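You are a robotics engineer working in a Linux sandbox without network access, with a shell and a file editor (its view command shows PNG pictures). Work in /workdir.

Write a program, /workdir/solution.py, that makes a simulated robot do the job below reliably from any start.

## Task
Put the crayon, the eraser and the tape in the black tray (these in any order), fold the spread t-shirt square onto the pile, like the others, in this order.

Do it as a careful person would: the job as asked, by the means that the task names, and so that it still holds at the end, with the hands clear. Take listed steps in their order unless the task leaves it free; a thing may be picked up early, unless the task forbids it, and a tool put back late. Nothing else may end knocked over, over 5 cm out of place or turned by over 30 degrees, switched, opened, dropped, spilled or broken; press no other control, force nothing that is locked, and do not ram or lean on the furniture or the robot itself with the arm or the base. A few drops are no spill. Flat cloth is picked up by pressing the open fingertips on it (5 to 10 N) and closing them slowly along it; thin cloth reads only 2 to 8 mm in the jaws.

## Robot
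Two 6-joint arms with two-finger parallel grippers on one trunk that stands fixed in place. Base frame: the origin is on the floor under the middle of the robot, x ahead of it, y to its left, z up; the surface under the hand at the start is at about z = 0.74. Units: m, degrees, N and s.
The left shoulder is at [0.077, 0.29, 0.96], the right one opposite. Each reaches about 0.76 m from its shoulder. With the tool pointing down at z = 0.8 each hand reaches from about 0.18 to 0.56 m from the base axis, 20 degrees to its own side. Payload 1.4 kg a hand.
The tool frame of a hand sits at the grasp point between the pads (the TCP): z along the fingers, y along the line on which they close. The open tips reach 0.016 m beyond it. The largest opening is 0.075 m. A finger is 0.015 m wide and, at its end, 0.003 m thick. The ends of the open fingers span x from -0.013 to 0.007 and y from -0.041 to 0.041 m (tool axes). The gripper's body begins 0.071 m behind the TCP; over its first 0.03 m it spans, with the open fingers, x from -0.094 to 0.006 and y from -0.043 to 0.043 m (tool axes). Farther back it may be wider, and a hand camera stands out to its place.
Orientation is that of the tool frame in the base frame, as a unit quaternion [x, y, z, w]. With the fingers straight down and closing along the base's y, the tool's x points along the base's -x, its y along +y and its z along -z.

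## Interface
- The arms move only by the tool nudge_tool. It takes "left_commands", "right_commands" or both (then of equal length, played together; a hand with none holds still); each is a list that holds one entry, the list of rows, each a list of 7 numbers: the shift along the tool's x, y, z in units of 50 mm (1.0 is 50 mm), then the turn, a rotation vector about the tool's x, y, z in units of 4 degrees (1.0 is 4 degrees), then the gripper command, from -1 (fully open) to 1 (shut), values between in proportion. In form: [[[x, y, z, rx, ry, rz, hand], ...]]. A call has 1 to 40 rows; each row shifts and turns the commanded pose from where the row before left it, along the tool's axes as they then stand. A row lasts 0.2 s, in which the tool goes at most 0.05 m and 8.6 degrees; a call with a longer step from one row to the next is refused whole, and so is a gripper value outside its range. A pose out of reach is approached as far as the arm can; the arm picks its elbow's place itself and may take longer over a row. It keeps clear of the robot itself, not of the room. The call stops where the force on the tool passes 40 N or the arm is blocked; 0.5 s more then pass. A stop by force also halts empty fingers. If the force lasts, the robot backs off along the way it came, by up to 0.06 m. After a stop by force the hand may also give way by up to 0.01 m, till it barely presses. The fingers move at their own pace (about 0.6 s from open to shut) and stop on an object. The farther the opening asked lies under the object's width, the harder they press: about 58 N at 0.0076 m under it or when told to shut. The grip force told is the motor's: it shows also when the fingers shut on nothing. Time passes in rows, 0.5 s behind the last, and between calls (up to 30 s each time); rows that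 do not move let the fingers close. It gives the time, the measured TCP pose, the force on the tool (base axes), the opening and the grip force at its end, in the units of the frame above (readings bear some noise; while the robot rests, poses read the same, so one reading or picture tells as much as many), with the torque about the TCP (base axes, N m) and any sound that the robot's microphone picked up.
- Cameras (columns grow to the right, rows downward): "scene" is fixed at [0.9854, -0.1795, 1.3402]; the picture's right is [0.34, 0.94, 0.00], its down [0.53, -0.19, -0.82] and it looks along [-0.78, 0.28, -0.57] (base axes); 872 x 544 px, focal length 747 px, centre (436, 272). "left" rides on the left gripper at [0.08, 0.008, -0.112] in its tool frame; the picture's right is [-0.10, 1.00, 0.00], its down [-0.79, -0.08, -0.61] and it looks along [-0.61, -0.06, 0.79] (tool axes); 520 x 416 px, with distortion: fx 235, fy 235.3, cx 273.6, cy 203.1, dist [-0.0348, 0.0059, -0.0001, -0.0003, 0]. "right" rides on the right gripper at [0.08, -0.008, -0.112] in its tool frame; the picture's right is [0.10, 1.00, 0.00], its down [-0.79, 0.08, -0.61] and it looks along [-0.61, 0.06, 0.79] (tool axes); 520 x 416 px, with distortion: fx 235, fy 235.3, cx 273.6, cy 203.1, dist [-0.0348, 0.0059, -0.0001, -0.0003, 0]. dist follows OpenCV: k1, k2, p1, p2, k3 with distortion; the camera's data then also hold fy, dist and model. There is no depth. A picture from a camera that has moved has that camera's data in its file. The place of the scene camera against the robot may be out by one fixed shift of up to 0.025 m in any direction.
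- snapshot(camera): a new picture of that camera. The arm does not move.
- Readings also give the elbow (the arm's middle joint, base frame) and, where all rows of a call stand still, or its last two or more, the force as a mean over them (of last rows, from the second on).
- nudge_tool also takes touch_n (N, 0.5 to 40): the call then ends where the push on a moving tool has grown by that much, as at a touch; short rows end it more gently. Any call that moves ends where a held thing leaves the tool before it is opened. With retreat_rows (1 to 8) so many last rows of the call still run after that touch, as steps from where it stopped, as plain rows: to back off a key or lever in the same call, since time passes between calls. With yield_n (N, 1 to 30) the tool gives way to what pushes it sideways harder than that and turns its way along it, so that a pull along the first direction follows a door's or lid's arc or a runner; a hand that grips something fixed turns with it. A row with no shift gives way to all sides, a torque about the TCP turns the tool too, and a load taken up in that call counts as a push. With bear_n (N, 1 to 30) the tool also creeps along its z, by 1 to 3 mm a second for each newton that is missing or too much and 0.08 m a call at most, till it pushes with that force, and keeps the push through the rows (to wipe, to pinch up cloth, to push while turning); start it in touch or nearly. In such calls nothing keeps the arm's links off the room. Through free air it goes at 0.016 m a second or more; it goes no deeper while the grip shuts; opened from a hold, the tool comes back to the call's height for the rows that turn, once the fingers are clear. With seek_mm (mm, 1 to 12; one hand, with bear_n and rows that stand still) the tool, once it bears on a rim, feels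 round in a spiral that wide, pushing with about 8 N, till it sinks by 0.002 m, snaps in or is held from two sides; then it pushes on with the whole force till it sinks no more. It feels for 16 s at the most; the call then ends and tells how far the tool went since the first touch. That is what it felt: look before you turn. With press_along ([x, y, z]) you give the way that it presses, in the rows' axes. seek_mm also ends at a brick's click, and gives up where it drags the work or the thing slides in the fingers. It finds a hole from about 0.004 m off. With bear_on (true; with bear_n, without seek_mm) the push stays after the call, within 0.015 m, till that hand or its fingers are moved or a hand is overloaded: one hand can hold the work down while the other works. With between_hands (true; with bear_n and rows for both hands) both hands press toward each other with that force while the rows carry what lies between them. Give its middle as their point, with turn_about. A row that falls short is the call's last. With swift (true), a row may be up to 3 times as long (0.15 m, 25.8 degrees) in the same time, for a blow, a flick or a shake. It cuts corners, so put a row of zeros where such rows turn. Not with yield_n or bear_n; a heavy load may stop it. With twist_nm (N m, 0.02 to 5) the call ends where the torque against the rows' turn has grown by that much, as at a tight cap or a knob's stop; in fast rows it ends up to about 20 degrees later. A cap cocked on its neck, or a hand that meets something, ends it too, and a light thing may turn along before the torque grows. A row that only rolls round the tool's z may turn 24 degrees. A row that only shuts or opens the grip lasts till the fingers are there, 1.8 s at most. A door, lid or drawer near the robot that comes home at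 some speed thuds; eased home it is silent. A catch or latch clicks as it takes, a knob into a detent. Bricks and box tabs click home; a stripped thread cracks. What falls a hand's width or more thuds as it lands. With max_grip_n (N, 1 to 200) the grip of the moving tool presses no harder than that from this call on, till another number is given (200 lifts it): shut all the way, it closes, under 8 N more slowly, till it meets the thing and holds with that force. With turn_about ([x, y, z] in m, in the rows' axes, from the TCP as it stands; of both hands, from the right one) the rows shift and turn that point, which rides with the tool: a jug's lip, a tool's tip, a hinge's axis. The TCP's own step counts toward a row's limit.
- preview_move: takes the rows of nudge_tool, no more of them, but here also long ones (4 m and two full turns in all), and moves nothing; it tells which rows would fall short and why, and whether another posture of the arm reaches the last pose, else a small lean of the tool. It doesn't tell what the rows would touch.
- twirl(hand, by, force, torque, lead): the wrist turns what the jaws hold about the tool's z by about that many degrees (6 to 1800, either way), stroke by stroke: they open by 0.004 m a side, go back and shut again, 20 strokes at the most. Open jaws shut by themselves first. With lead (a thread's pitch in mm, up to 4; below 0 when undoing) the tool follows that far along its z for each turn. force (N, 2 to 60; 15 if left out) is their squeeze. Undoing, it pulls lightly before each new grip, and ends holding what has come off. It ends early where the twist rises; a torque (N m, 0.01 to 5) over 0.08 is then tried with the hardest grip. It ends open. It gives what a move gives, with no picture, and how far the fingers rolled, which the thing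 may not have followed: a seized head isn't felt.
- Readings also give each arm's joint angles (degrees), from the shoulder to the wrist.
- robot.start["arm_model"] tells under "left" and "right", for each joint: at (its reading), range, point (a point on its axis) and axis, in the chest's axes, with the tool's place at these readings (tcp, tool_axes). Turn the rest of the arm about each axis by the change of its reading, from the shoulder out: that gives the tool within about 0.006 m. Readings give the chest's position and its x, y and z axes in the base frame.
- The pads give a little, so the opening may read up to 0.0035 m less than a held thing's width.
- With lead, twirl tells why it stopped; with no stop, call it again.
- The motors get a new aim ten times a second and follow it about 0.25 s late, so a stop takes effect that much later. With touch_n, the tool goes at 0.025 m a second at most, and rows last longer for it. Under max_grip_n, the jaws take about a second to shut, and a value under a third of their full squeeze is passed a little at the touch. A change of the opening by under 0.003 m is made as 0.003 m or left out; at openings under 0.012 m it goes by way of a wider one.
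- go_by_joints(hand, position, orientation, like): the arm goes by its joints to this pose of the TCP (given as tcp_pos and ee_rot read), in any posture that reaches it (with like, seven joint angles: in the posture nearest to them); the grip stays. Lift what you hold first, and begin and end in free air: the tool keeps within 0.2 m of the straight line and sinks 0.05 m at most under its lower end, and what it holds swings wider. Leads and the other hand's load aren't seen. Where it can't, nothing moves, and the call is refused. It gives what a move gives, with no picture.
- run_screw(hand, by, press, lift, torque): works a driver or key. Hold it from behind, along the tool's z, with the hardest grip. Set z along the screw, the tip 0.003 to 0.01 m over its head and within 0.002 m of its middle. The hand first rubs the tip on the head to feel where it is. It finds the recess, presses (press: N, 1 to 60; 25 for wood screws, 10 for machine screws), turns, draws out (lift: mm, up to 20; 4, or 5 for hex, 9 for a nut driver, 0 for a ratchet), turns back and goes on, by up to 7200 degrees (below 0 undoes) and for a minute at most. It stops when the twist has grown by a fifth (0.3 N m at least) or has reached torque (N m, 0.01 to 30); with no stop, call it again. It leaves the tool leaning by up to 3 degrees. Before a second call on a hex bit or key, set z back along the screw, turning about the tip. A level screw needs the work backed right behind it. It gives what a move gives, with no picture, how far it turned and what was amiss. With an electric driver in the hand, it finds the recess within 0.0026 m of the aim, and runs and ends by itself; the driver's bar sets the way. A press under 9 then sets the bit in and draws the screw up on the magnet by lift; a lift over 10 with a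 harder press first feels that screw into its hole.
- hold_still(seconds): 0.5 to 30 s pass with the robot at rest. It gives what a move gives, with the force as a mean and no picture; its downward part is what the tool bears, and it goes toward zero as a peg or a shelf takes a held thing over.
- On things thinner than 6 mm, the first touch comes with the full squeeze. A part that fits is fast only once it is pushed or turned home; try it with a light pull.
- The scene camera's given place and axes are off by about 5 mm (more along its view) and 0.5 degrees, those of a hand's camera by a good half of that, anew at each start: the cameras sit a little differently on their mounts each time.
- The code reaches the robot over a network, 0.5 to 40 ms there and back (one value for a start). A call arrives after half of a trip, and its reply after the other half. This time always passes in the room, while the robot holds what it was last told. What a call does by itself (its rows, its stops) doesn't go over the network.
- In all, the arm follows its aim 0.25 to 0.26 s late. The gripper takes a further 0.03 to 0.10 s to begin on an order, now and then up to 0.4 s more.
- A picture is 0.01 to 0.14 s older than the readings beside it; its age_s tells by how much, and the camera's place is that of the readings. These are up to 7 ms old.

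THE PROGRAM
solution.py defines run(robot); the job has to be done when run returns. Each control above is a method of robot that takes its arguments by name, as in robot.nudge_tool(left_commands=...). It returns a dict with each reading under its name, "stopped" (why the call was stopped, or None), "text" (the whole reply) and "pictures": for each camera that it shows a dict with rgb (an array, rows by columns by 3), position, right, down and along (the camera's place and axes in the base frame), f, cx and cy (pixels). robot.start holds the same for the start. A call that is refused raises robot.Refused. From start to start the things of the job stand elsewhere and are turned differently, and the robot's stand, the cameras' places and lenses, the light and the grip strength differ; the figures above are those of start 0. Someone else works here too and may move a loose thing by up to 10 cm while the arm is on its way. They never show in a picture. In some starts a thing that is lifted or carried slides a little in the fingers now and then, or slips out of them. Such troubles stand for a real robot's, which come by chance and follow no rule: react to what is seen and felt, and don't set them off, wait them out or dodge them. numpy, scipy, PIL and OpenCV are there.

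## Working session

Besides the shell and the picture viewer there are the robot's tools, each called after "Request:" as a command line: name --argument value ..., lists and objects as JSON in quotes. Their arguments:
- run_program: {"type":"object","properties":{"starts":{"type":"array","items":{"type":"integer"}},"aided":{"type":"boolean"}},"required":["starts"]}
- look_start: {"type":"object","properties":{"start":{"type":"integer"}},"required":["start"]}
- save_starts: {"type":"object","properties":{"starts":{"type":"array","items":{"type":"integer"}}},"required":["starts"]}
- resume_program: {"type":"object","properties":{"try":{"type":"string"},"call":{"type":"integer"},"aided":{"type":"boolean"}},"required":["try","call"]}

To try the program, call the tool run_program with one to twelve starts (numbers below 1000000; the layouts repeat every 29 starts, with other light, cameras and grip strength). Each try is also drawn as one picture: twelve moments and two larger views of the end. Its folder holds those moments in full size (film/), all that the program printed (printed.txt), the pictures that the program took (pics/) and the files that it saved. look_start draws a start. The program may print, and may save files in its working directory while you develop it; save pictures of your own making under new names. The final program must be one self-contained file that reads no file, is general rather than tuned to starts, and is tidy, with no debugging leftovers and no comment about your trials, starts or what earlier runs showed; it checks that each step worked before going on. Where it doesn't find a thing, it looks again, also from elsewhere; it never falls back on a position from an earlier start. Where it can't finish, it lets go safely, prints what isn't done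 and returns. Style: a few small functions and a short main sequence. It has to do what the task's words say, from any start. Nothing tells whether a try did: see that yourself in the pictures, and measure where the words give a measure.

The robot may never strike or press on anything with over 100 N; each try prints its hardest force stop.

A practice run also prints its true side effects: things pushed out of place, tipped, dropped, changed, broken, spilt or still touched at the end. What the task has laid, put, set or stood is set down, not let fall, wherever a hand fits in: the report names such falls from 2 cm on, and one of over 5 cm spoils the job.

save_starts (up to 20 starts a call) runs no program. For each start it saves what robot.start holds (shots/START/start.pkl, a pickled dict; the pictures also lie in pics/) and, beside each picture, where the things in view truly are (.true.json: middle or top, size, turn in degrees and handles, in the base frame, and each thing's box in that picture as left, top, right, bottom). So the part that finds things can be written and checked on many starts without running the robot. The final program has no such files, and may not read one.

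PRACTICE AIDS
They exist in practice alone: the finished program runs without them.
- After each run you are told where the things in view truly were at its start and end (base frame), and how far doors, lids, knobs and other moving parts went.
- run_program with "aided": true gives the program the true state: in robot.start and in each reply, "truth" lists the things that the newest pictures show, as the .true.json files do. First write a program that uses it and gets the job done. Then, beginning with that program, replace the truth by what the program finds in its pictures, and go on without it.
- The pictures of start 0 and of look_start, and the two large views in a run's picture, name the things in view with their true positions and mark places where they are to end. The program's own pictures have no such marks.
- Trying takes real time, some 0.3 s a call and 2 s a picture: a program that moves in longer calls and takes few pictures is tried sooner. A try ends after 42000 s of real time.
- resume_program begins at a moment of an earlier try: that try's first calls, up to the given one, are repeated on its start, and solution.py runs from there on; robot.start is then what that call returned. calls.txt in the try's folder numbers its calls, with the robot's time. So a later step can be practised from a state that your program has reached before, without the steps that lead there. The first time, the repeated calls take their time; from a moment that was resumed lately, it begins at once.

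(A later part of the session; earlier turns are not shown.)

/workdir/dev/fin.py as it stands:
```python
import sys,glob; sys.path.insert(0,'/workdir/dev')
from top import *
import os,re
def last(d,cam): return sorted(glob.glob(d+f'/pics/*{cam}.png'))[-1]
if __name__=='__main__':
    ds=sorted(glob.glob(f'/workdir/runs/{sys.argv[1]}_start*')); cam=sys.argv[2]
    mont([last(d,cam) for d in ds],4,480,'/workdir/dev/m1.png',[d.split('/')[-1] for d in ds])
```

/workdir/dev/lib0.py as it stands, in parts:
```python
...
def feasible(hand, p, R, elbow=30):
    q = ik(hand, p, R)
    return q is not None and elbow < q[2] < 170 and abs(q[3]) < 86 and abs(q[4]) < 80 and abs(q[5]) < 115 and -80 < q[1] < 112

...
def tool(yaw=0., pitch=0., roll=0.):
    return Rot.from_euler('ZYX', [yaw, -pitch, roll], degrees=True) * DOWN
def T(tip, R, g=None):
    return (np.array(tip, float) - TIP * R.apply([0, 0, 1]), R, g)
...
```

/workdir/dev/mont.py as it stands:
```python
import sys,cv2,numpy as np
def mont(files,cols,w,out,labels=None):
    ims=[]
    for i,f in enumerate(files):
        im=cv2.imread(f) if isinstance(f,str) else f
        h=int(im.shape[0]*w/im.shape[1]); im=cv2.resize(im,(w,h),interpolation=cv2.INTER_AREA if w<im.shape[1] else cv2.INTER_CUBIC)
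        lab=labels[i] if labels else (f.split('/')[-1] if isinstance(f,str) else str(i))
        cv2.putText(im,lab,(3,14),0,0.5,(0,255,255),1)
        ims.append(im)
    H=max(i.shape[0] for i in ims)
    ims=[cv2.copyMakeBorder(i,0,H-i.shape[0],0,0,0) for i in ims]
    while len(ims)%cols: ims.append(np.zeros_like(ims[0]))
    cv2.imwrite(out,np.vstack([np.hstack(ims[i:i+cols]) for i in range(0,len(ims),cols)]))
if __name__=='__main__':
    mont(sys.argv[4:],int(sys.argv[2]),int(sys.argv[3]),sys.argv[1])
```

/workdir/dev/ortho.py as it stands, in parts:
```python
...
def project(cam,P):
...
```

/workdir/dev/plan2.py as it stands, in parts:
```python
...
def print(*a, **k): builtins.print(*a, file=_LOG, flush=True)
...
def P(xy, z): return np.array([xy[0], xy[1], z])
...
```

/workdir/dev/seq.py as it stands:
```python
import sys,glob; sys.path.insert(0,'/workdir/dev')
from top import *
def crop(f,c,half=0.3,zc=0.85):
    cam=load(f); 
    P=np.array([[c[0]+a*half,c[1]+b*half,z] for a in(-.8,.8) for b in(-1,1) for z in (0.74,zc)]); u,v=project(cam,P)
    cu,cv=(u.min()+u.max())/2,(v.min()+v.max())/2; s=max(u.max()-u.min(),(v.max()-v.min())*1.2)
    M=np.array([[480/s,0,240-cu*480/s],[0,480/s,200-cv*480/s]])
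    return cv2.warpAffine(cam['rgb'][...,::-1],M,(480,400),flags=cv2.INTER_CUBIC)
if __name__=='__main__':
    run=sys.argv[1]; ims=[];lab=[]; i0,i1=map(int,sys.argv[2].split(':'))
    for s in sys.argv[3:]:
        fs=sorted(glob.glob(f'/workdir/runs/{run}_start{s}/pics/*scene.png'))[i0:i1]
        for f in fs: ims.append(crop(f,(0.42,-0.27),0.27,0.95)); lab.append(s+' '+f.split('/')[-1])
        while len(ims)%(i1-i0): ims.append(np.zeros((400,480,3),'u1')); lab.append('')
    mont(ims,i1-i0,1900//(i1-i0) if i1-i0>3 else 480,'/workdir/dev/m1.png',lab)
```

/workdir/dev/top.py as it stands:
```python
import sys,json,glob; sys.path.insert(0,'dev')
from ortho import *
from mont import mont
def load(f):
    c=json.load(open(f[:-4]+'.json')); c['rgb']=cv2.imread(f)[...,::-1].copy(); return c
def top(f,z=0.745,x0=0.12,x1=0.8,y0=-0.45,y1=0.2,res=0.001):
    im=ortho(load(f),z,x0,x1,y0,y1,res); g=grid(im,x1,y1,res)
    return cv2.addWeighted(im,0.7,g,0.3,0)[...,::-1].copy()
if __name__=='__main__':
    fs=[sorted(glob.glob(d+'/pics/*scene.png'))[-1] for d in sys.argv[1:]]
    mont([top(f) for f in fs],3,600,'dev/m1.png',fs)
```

View /workdir/dev/m1.png

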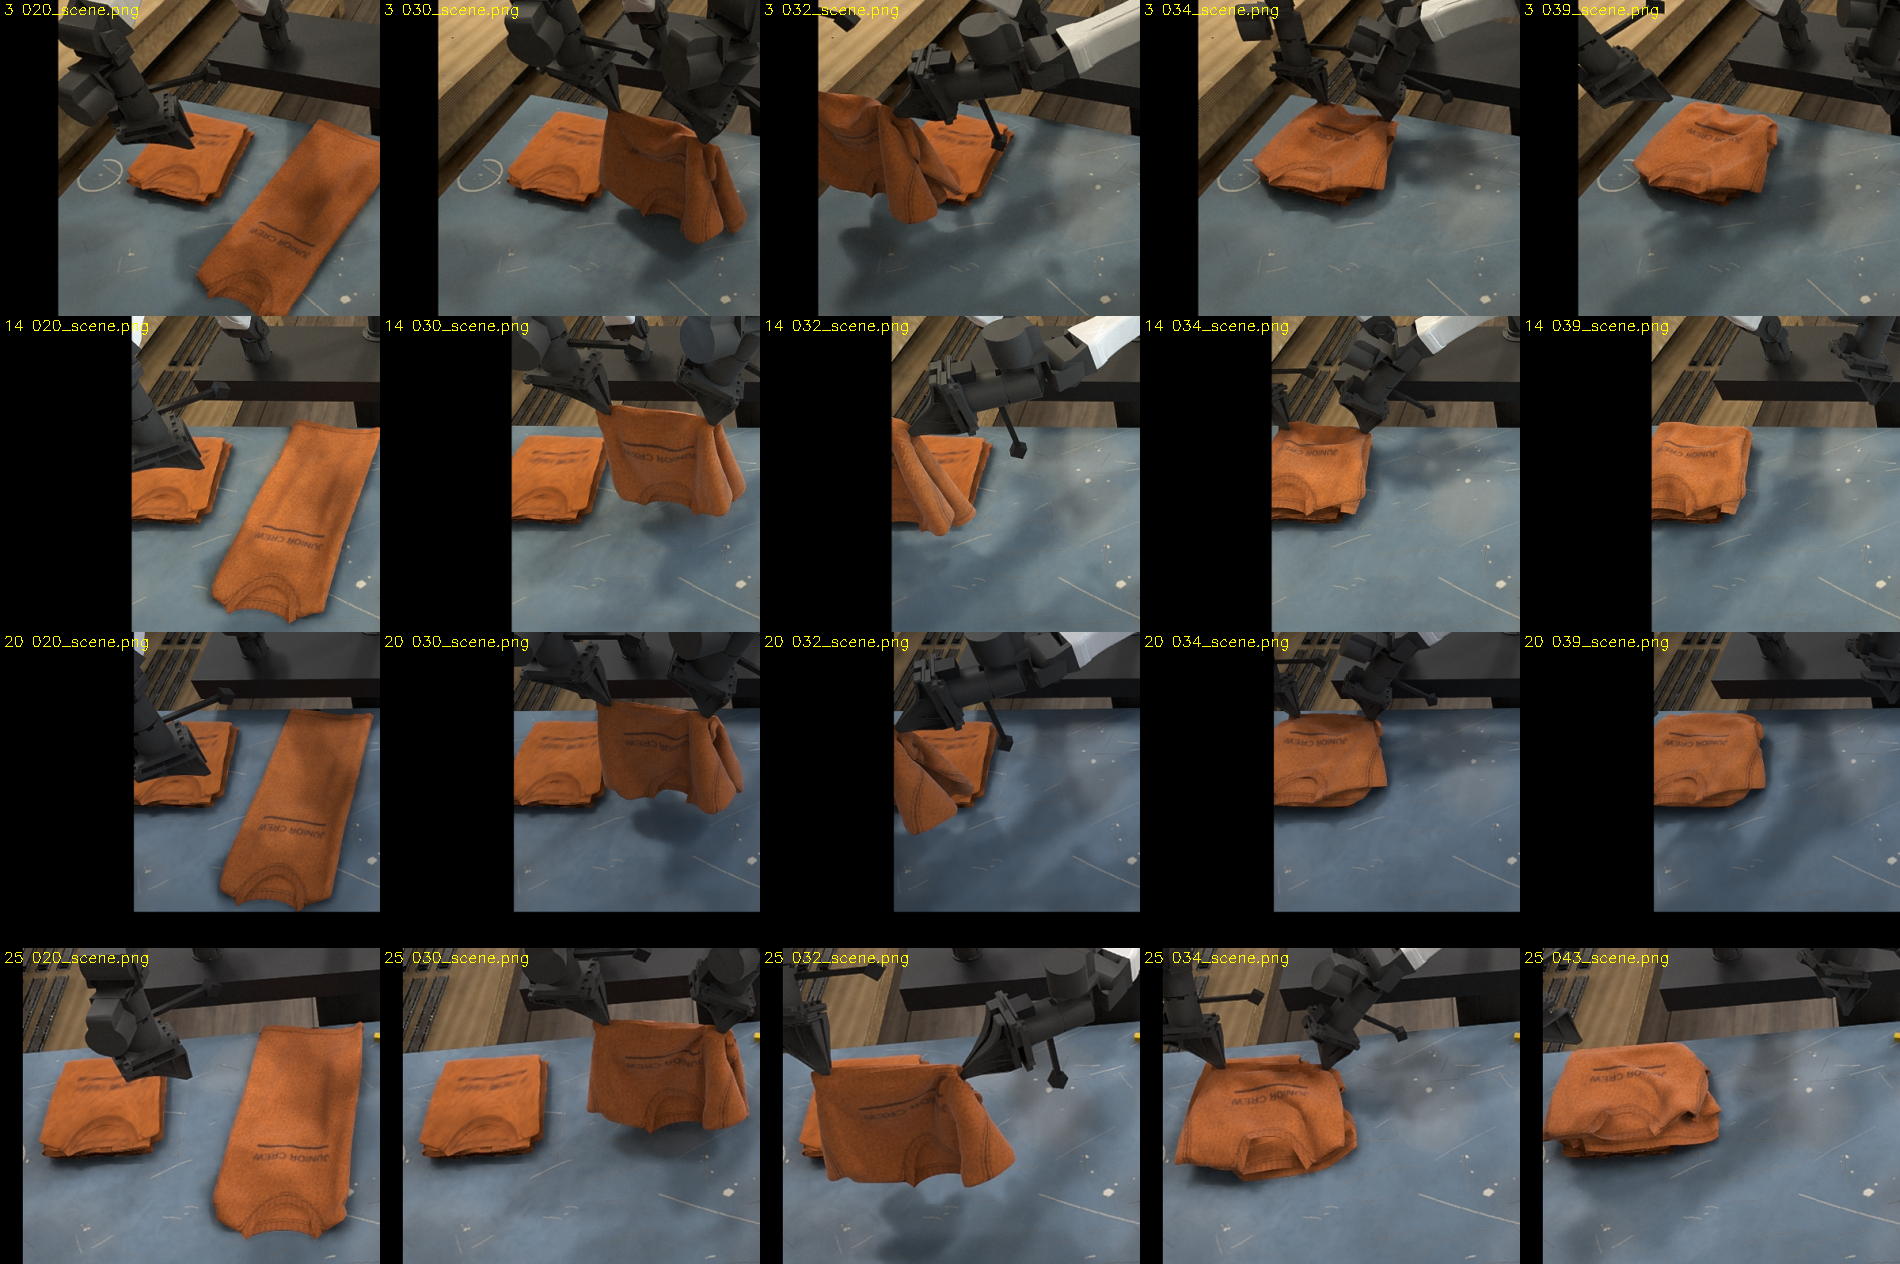

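```bash
cd /workdir
python3 - <<'E'
import sys,glob; sys.path.insert(0,'/workdir/dev')
from seq import *
ims=[];lab=[]
for s in (3,14,25,2,7,9,23,24):
    f=f'/workdir/runs/009_start{s}/pics/030_scene.png'
    if not glob.glob(f): f=sorted(glob.glob(f'/workdir/runs/009_start{s}/pics/*scene.png'))[3]
    cam=load(f); P=np.array([[0.44,-0.12,0.93]]); u,v=project(cam,P); d=np.linalg.norm(P[0]-cam['position']); k=480/(0.42*cam['f']/d)
    ims.append(cv2.warpAffine(cam['rgb'][...,::-1],np.array([[k,0,240-u[0]*k],[0,k,200-v[0]*k]]),(480,420),flags=cv2.INTER_CUBIC)); lab.append(str(s))
mont(ims,4,480,'/workdir/dev/m1.png',lab)
E
for s in 3 14 25 2 7 9 23 24; do grep -A1 -E "^lifted.* r " runs/009_start$s/log.txt | tail -1 | sed 's/.*own_corners/own/' | cut -c1-170;  grep -E "^close" runs/009_start$s/log.txt | sed -n 3,4p | sed 's/err=.*op=/op=/' | cut -c12-70 | tr '\n' ' '; echo; done
```

```text
own': [[0.492, 0.029, 0.76], [0.399, -0.199, 0.752], [0.441, -0.167, 0.8], [0.458, -0.043, 0.797]], 'lies_open': 0.15, 'neck': [0.486, -0.101, 0.769]}
t=36.2 l p=[ 0.4707 -0.0042  0.7624] op= wall=1084 t=40.5 r p=[ 0.4427 -0.172   0.7607] op= wall=1232 
own': [[0.453, -0.026, 0.77], [0.417, -0.204, 0.771], [0.428, -0.156, 0.842], [0.433, -0.117, 0.833]], 'lies_open': 0.12, 'neck': [0.465, -0.147, 0.785]}
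t=37.3 l p=[ 0.4589 -0.0334  0.7592] op= wall=1079 t=42.0 r p=[ 0.434  -0.2127  0.758 ] op= wall=1258 
own': [[0.446, 0.006, 0.75], [0.391, -0.26, 0.759], [0.44, -0.195, 0.798], [0.462, -0.048, 0.799]], 'lies_open': 0.15, 'neck': [0.476, -0.121, 0.768]}
t=36.1 l p=[ 0.4654 -0.0375  0.7629] op= wall=1056 t=40.4 r p=[ 0.4359 -0.2152  0.7527] op= wall=1218 
own': [[0.448, -0.048, 0.777], [0.411, -0.219, 0.756], [0.427, -0.155, 0.849], [0.455, -0.105, 0.818]], 'lies_open': 0.12, 'neck': [0.478, -0.15, 0.786]}
t=34.7 l p=[ 0.4615 -0.0407  0.7564] op= wall=1039 t=38.1 r p=[ 0.4384 -0.2108  0.7589] op= wall=1191 
own': [[0.428, -0.03, 0.788], [0.431, -0.164, 0.775], [0.436, -0.12, 0.867], [0.446, -0.112, 0.846]], 'lies_open': 0.1, 'neck': [0.459, -0.134, 0.796]}
t=34.9 l p=[ 0.4433 -0.0493  0.7617] op= wall=1046 t=38.7 r p=[ 0.421  -0.2076  0.763 ] op= wall=1228 
own': [[0.356, -0.073, 0.742], [0.383, -0.204, 0.742], [0.485, -0.14, 0.763], [0.496, -0.127, 0.742]], 'lies_open': 0.33, 'neck': [0.601, -0.202, 0.742]}
t=34.0 l p=[ 0.5184 -0.0305  0.7614] op= wall=991 t=37.4 r p=[ 0.4949 -0.2182  0.7557] op= wall=1122 
own': [[0.431, 0.01, 0.797], [0.395, -0.205, 0.775], [0.4, -0.137, 0.846], [0.428, -0.055, 0.844]], 'lies_open': 0.14, 'neck': [0.447, -0.101, 0.805]}
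t=36.2 l p=[ 0.4415 -0.0494  0.7576] op= wall=1043 t=39.9 r p=[ 0.4111 -0.2155  0.759 ] op= wall=1209 
own': [[0.437, 0.032, 0.764], [0.408, -0.159, 0.767], [0.429, -0.098, 0.819], [0.44, -0.083, 0.837]], 'lies_open': 0.12, 'neck': [0.469, -0.084, 0.777]}
t=35.6 l p=[ 0.441  -0.0227  0.7597] op= wall=998 t=39.0 r p=[ 0.3992 -0.1882  0.7583] op= wall=1142 
```

View /workdir/dev/m1.png

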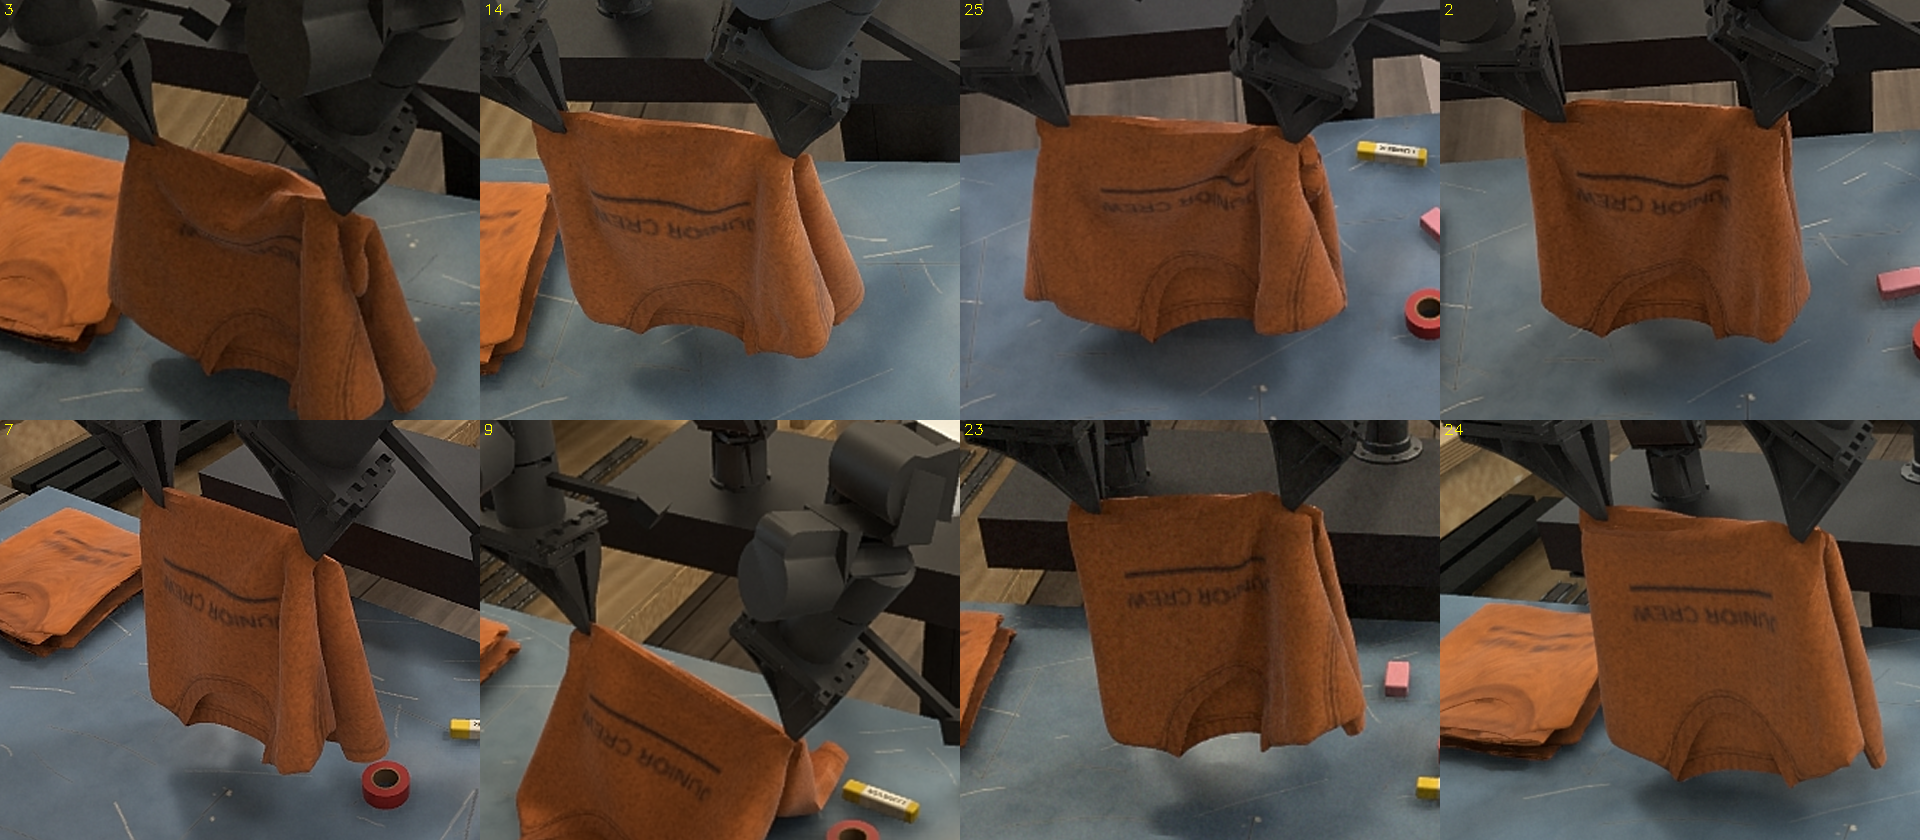

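```bash
cd /workdir && for s in 3 14 25 2 7 9 23 24; do echo $s $(grep -E "^close" runs/009_start$s/log.txt | grep -o "op=[0-9.]*" | tr '\n' ' '); done; grep -h NOTE runs/009_start{9,7,2,23}/log.txt | cut -c1-330; cat runs/009_start14/calls.txt | sed -n 12,22p | tr '\n' ';'; cat > /tmp/s.py <<'E'
exec(open('/workdir/dev/lib0.py').read())
for tip in ([.45,-.02,.745],[.46,-.06,.745],[.44,.02,.745],[.49,-.03,.745]):
    print(tip)
    for roll in (0,10,20,30,45,60):
        out=[]
        for yaw in range(-200,-130,5):
            ps=[p for p in range(-30,31,2) if feasible('left',*T(tip,tool(yaw,p,roll))[:2],elbow=30)]
            if ps: out.append((yaw,min(ps,key=abs)))
        print('  roll',roll,out[:5])
print(tool(180,0,30).apply([0,0,1]))
E
python3 /tmp/s.py
```

```text
3 op=0.003 op= op=0.0028 op= op=0.0025 op= op=0.0021 op=
14 op=0.0033 op= op=0.0033 op= op=0.0044 op= op=0.0059 op=
25 op=0.0033 op= op=0.0027 op= op=0.0027 op= op=0.0021 op=
2 op=0.0027 op= op=0.0023 op= op=0.0055 op= op=0.0066 op= op=0.007 op=
7 op=0.0034 op= op=0.0022 op= op=0.0051 op= op=0.0058 op= op=0.0084 op=
9 op=0.0032 op= op=0.0031 op= op=0.0013 op= op=0.003 op= op=0.0 op= op=0.0 op=
23 op=0.0033 op= op=0.0029 op= op=0.0033 op= op=0.0062 op=
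24 op=0.0034 op= op=0.0032 op= op=0.0047 op= op=0.0063 op= op=0.0052 op=
   NOTE left hand out of reach, approached as far as the arm can: row 6 (row 6: the arm can't take that pose from this posture; short by 0.033 m and 0.0 degrees)
   NOTE stopped in row 3 (left hand): the held thing left the tool; the commanded pose is now the measured one
   NOTE right hand out of reach, approached as far as the arm can: row 5 (row 5: joint 4 at its end (1 is at the shoulder); short by 0.01 m and 3.0 degrees)
   NOTE right hand out of reach, approached as far as the arm can: row 2 (row 2: joint 4 at its end (1 is at the shoulder); short by 0.015 m and 8.0 degrees)
   NOTE right hand out of reach, approached as far as the arm can: row 10 (row 10: joint 4 at its end (1 is at the shoulder); short by 0.005 m and 0.0 degrees)
   NOTE right hand out of reach, approached as far as the arm can: row 1 (row 1: the arm can't take that pose from this posture; short by 0.012 m and 0.0 degrees)
   NOTE right hand out of reach, approached as far as the arm can: row 1 (row 1: joint 4 at its end (1 is at the shoulder); short by 0.031 m and 2.0 degrees)
   NOTE left hand out of reach, approached as far as the arm can: row 13 (row 13: the arm would meet the robot's body; short by 0.018 m and 2.0 degrees)
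   NOTE left hand out of reach, approached as far as the arm can: row 9 (row 9: joint 4 at its end (1 is at the shoulder); short by 0.01 m and 0.0 degrees) | right hand out of reach, approached as far as the arm can: row 9 (row 9: joint 4 at its end (1 is at the shoulder); short by 0.027 m and 0.0 degrees)
   NOTE left hand out of reach, approached as far as the arm can: row 17 (row 17: the arm would meet the robot's body; short by 0.019 m and 1.0 degrees)
   NOTE left hand out of reach, approached as far as the arm can: row 1 (row 1: the arm would meet the robot's body; short by 0.016 m and 0.0 degrees)
   NOTE right hand out of reach, approached as far as the arm can: row 8 (row 8: joint 4 at its end (1 is at the shoulder); short by 0.009 m and 3.0 degrees)
   NOTE right hand out of reach, approached as far as the arm can: row 2 (row 2: joint 4 at its end (1 is at the shoulder); short by 0.035 m and 3.0 degrees)
   NOTE left hand out of reach, approached as far as the arm can: row 9 (row 9: joint 4 at its end (1 is at the shoulder); short by 0.027 m and 0.0 degrees) | right hand out of reach, approached as far as the arm can: row 9 (row 9: joint 4 at its end (1 is at the shoulder); short by 0.032 m and 0.0 degrees)
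   NOTE right hand out of reach, approached as far as the arm can: row 7 (row 7: joint 4 at its end (1 is at the shoulder); short by 0.019 m and 6.0 degrees)
   NOTE right hand out of reach, approached as far as the arm can: row 2 (row 2: joint 4 at its end (1 is at the shoulder); short by 0.033 m and 3.0 degrees)
   NOTE left hand out of reach, approached as far as the arm can: row 13 (row 13: the arm would meet the robot's body; short by 0.017 m and 2.0 degrees)
   NOTE right hand out of reach, approached as far as the arm can: row 9 (row 9: joint 4 at its end (1 is at the shoulder); short by 0.022 m and 0.0 degrees)
   NOTE left hand out of reach, approached as far as the arm can: row 17 (row 17: the arm would meet the robot's body; short by 0.015 m and 1.0 degrees)
   NOTE left hand out of reach, approached as far as the arm can: row 1 (row 1: the arm would meet the robot's body; short by 0.016 m and 0.0 degrees)
   NOTE right hand out of reach, approached as far as the arm can: row 9 (row 9: joint 4 at its end (1 is at the shoulder); short by 0.019 m and 6.0 degrees)
   NOTE right hand out of reach, approached as far as the arm can: row 7 (row 7: joint 4 at its end (1 is at the shoulder); short by 0.016 m and 8.0 degrees)
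12 25.5 s nudge_tool;13 26.9 s nudge_tool;14 28.0 s nudge_tool;15 30.5 s nudge_tool;16 30.5 s snapshot;17 30.6 s snapshot;18 32.7 s nudge_tool;19 33.6 s nudge_tool;20 37.3 s nudge_tool;21 38.2 s nudge_tool;22 42.0 s nudge_tool;[0.45, -0.02, 0.745]
  roll 0 [(-160, -4), (-155, 0), (-150, 0), (-145, 0), (-140, 0)]
  roll 10 [(-160, -24), (-155, 0), (-150, 0), (-145, 0), (-140, 0)]
  roll 20 [(-155, 0), (-150, 0), (-145, 0), (-140, 0), (-135, 0)]
  roll 30 [(-155, 0), (-150, 0), (-145, 0), (-140, 0), (-135, 0)]
  roll 45 [(-160, 4), (-155, 0), (-150, 0), (-145, 0), (-140, 0)]
  roll 60 [(-170, 16), (-165, 2), (-160, 0), (-155, 0), (-150, 0)]
[0.46, -0.06, 0.745]
  roll 0 [(-165, -16), (-160, 0), (-155, 0), (-150, 0), (-145, -2)]
  roll 10 [(-160, 0), (-155, 0), (-150, 0), (-145, 0), (-140, 0)]
  roll 20 [(-155, 0), (-150, 0), (-145, 0), (-140, 0), (-135, 0)]
  roll 30 [(-160, 2), (-155, 0), (-150, 0), (-145, 0), (-140, 0)]
  roll 45 [(-165, 12), (-160, 0), (-155, 0), (-150, 0), (-145, 0)]
  roll 60 [(-175, 22), (-170, 6), (-165, 0), (-160, 0), (-155, 0)]
[0.44, 0.02, 0.745]
  roll 0 [(-160, -14), (-155, 0), (-150, 0), (-145, 0), (-140, 0)]
  roll 10 [(-155, -2), (-150, 0), (-145, 0), (-140, 0), (-135, 0)]
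  roll 20 [(-150, 0), (-145, 0), (-140, 0), (-135, 0)]
  roll 30 [(-150, 0), (-145, 0), (-140, 0), (-135, 0)]
  roll 45 [(-155, 0), (-150, 0), (-145, 0), (-140, 0), (-135, 0)]
  roll 60 [(-165, 12), (-160, 0), (-155, 0), (-150, 0), (-145, 0)]
[0.49, -0.03, 0.745]
  roll 0 [(-160, -14), (-155, 0), (-150, 0), (-145, -2), (-140, -10)]
  roll 10 [(-155, 0), (-150, 0), (-145, 0), (-140, 0), (-135, 0)]
  roll 20 [(-155, 0), (-150, 0), (-145, 0), (-140, 0), (-135, 0)]
  roll 30 [(-155, 0), (-150, 0), (-145, 0), (-140, 0), (-135, 0)]
  roll 45 [(-160, 10), (-155, 0), (-150, 0), (-145, 0), (-140, 0)]
  roll 60 [(-170, 20), (-165, 6), (-160, 0), (-155, 0), (-150, 0)]
[-0.    -0.5   -0.866]
```

```bash
cd /workdir
cat > dev/col.py <<'E'
import sys,json,glob; sys.path.insert(0,'/workdir/dev')
from top import *
rows={}
for s in range(40):
    f=f'/workdir/shots/{s}/pics/000_scene.png'; cam=load(f); T={t['name']:t for t in json.load(open(f[:-4]+'.true.json'))['things']}
    def col(P):
        u,v=project(cam,np.array(P,float)); ok=(u>2)&(u<cam['rgb'].shape[1]-3)&(v>2)&(v<cam['rgb'].shape[0]-3)
        return np.median([cam['rgb'][int(b),int(a)] for a,b in zip(u[ok],v[ok])],0) if ok.any() else None
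    t=T['orange t-shirt']; hx,cy=t['own_corners'][0][0],t['centre'][1]
    rows.setdefault('shirt',[]).append(col([[hx+u,cy+v,.742] for u in (.1,.2,.3,.4) for v in(-.1,0,.1)]))
    rows.setdefault('table',[]).append(col([[hx+u,cy+v,.74] for u in (0,.05,.1,.2,.3,.5) for v in(.22,.3,.5)]))
    rows.setdefault('floor',[]).append(col([[hx-.07,cy+v,.74] for v in(-.3,-.2,.2,.3,.5)]))
for k,v in rows.items():
    v=np.array([a for a in v if a is not None]); S=v.sum(1)
    print(k,'S',np.percentile(S,[0,10,50,90,100]),'\n   (R-B)/S',np.percentile((v[:,0]-v[:,2])/S,[0,10,50,90,100]).round(2),'(R-G)/S',np.percentile((v[:,0]-v[:,1])/S,[0,10,50,90,100]).round(2),'(G-B)/S',np.percentile((v[:,1]-v[:,2])/S,[0,10,50,90,100]).round(2))
E
python3 dev/col.py; python3 - <<'E'
import sys; sys.path.insert(0,'/workdir/dev')
from top import *
ims=[]
for s,c in [(1,'scene'),(5,'scene'),(13,'scene'),(18,'scene'),(22,'scene'),(30,'scene'),(1,'left'),(5,'left'),(13,'right'),(18,'left'),(22,'right'),(30,'left')]:
    im=cv2.imread(f'/workdir/shots/{s}/pics/000_{c}.png'); ims.append(cv2.resize(im,(480,int(480*im.shape[0]/im.shape[1])),interpolation=cv2.INTER_AREA))
mont(ims[:4]+ims[6:10],4,480,'/workdir/dev/m1.png')
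E
```

```text
shirt S [272.5  292.45 327.   370.9  461.  ] 
   (R-B)/S [0.33 0.37 0.39 0.43 0.44] (R-G)/S [0.19 0.23 0.24 0.27 0.27] (G-B)/S [0.13 0.14 0.15 0.16 0.17]
table S [279.   307.85 351.75 396.1  482.  ] 
   (R-B)/S [-0.11 -0.07 -0.03  0.    0.02] (R-G)/S [-0.07 -0.05 -0.02 -0.    0.02] (G-B)/S [-0.05 -0.04 -0.01  0.01  0.01]
floor S [ 50.   138.8  285.5  383.15 416.  ] 
   (R-B)/S [-0.1   0.    0.13  0.2   0.26] (R-G)/S [-0.05 -0.01  0.06  0.1   0.11] (G-B)/S [-0.06  0.01  0.06  0.12  0.15]
```

View /workdir/dev/m1.png

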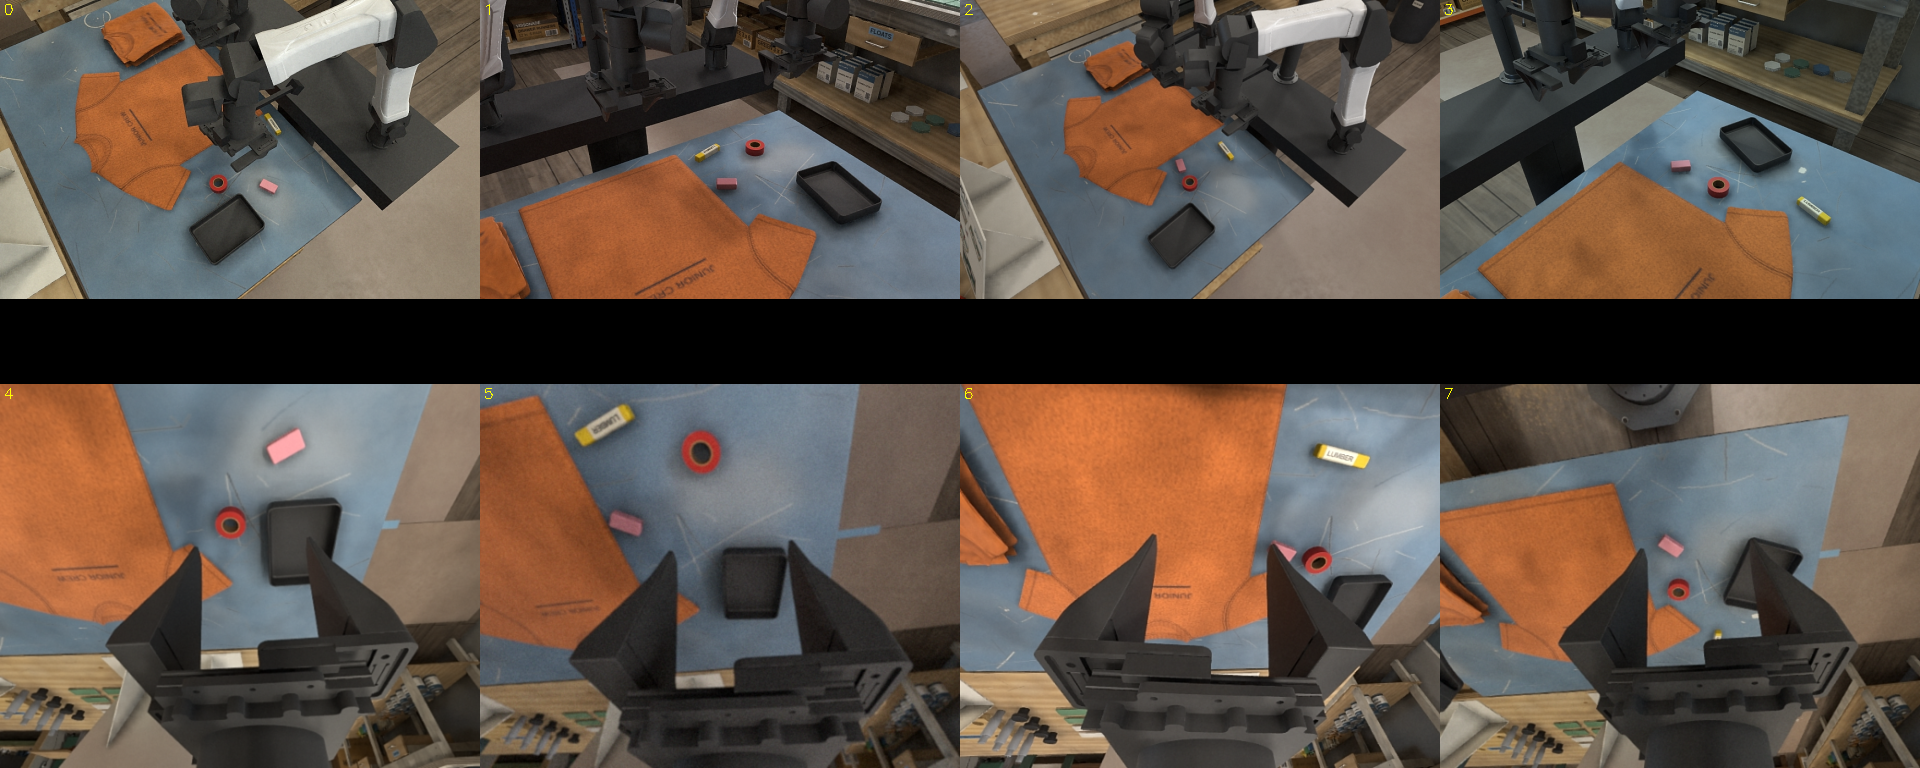

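```bash
cd /workdir && python3 - <<'E'
import sys,glob; sys.path.insert(0,'/workdir/dev')
from top import *
ims=[];lab=[]
for s in (2,3,6,7,9,14,20,23,24,25,26,28):
    d=f'/workdir/runs/009_start{s}'
    f=sorted(glob.glob(d+'/pics/*scene.png'))[2]
    ims.append(top(f,0.748,0.13,0.76,-0.34,0.1,0.0014)); lab.append(str(s))
    print(s,[l.split()[0] for l in open(d+'/calls.txt') if 'snap' in l][1],end='; ')
mont(ims,6,315,'/workdir/dev/m1.png',lab)
E
for s in 2 3 6 7 9 14 20 23 24 25 26 28; do grep TRUTH runs/009_start$s/log.txt | sed -n 2p | sed "s/.*'corners': //; s/, 0\.7[0-9]*\]/]/g; s/'//g; s/lies_open: [0-9.]*,//" | cut -c1-230; done
```

```text
2 16; 3 16; 6 16; 7 16; 9 16; 14 16; 20 16; 23 16; 24 16; 25 16; 26 16; 28 16; [[0.648, -0.26], [0.682, -0.06], [0.228, 0.017], [0.182, -0.201]], top_z: 0.763, own_corners: [[0.218, -0.044], [0.189, -0.153], [0.564, -0.11], [0.582, -0.187]],  neck: [0.673, -0.172]}
[[0.652, -0.229], [0.686, -0.038], [0.238, 0.068], [0.193, -0.154]], top_z: 0.765, own_corners: [[0.223, 0.028], [0.203, -0.098], [0.573, -0.111], [0.568, -0.146]],  neck: [0.673, -0.134]}
[[0.63, -0.279], [0.646, -0.066], [0.192, 0.003], [0.168, -0.197]], top_z: 0.762, own_corners: [[0.182, -0.039], [0.192, -0.107], [0.578, -0.113], [0.548, -0.174]],  neck: [0.648, -0.178]}
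[[0.633, -0.262], [0.662, -0.072], [0.209, 0.014], [0.167, -0.19]], top_z: 0.764, own_corners: [[0.196, -0.039], [0.179, -0.124], [0.54, -0.11], [0.55, -0.192]],  neck: [0.652, -0.172]}
[[0.7, -0.272], [0.726, -0.05], [0.282, 0.026], [0.245, -0.198]], top_z: 0.768, own_corners: [[0.267, -0.011], [0.258, -0.131], [0.641, -0.112], [0.627, -0.173]],  neck: [0.727, -0.162]}
[[0.649, -0.265], [0.678, -0.055], [0.223, 0.02], [0.189, -0.201]], top_z: 0.762, own_corners: [[0.21, -0.033], [0.197, -0.144], [0.574, -0.129], [0.573, -0.172]],  neck: [0.673, -0.169]}
[[0.623, -0.281], [0.645, -0.071], [0.19, -0.003], [0.159, -0.217]], top_z: 0.762, own_corners: [[0.179, -0.056], [0.173, -0.143], [0.568, -0.128], [0.545, -0.179]],  neck: [0.644, -0.184]}
[[0.627, -0.264], [0.655, -0.064], [0.2, 0.013], [0.162, -0.205]], top_z: 0.764, own_corners: [[0.188, -0.045], [0.17, -0.143], [0.553, -0.098], [0.552, -0.154]],  neck: [0.649, -0.165]}
[[0.625, -0.239], [0.65, -0.037], [0.198, 0.04], [0.159, -0.176]], top_z: 0.769, own_corners: [[0.185, -0.006], [0.17, -0.11], [0.552, -0.084], [0.546, -0.138]],  neck: [0.647, -0.138]}
[[0.647, -0.269], [0.682, -0.057], [0.227, 0.02], [0.194, -0.199]], top_z: 0.769, own_corners: [[0.218, -0.013], [0.21, -0.134], [0.6, -0.139], [0.576, -0.179]],  neck: [0.679, -0.16]}
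[[0.634, -0.223], [0.651, -0.026], [0.195, 0.05], [0.173, -0.16]], top_z: 0.766, own_corners: [[0.184, 0.007], [0.189, -0.075], [0.568, -0.081], [0.546, -0.128]],  neck: [0.646, -0.124]}
[[0.65, -0.259], [0.678, -0.049], [0.227, 0.023], [0.184, -0.203]], top_z: 0.768, own_corners: [[0.217, -0.021], [0.193, -0.153], [0.58, -0.131], [0.583, -0.173]],  neck: [0.672, -0.171]}
```

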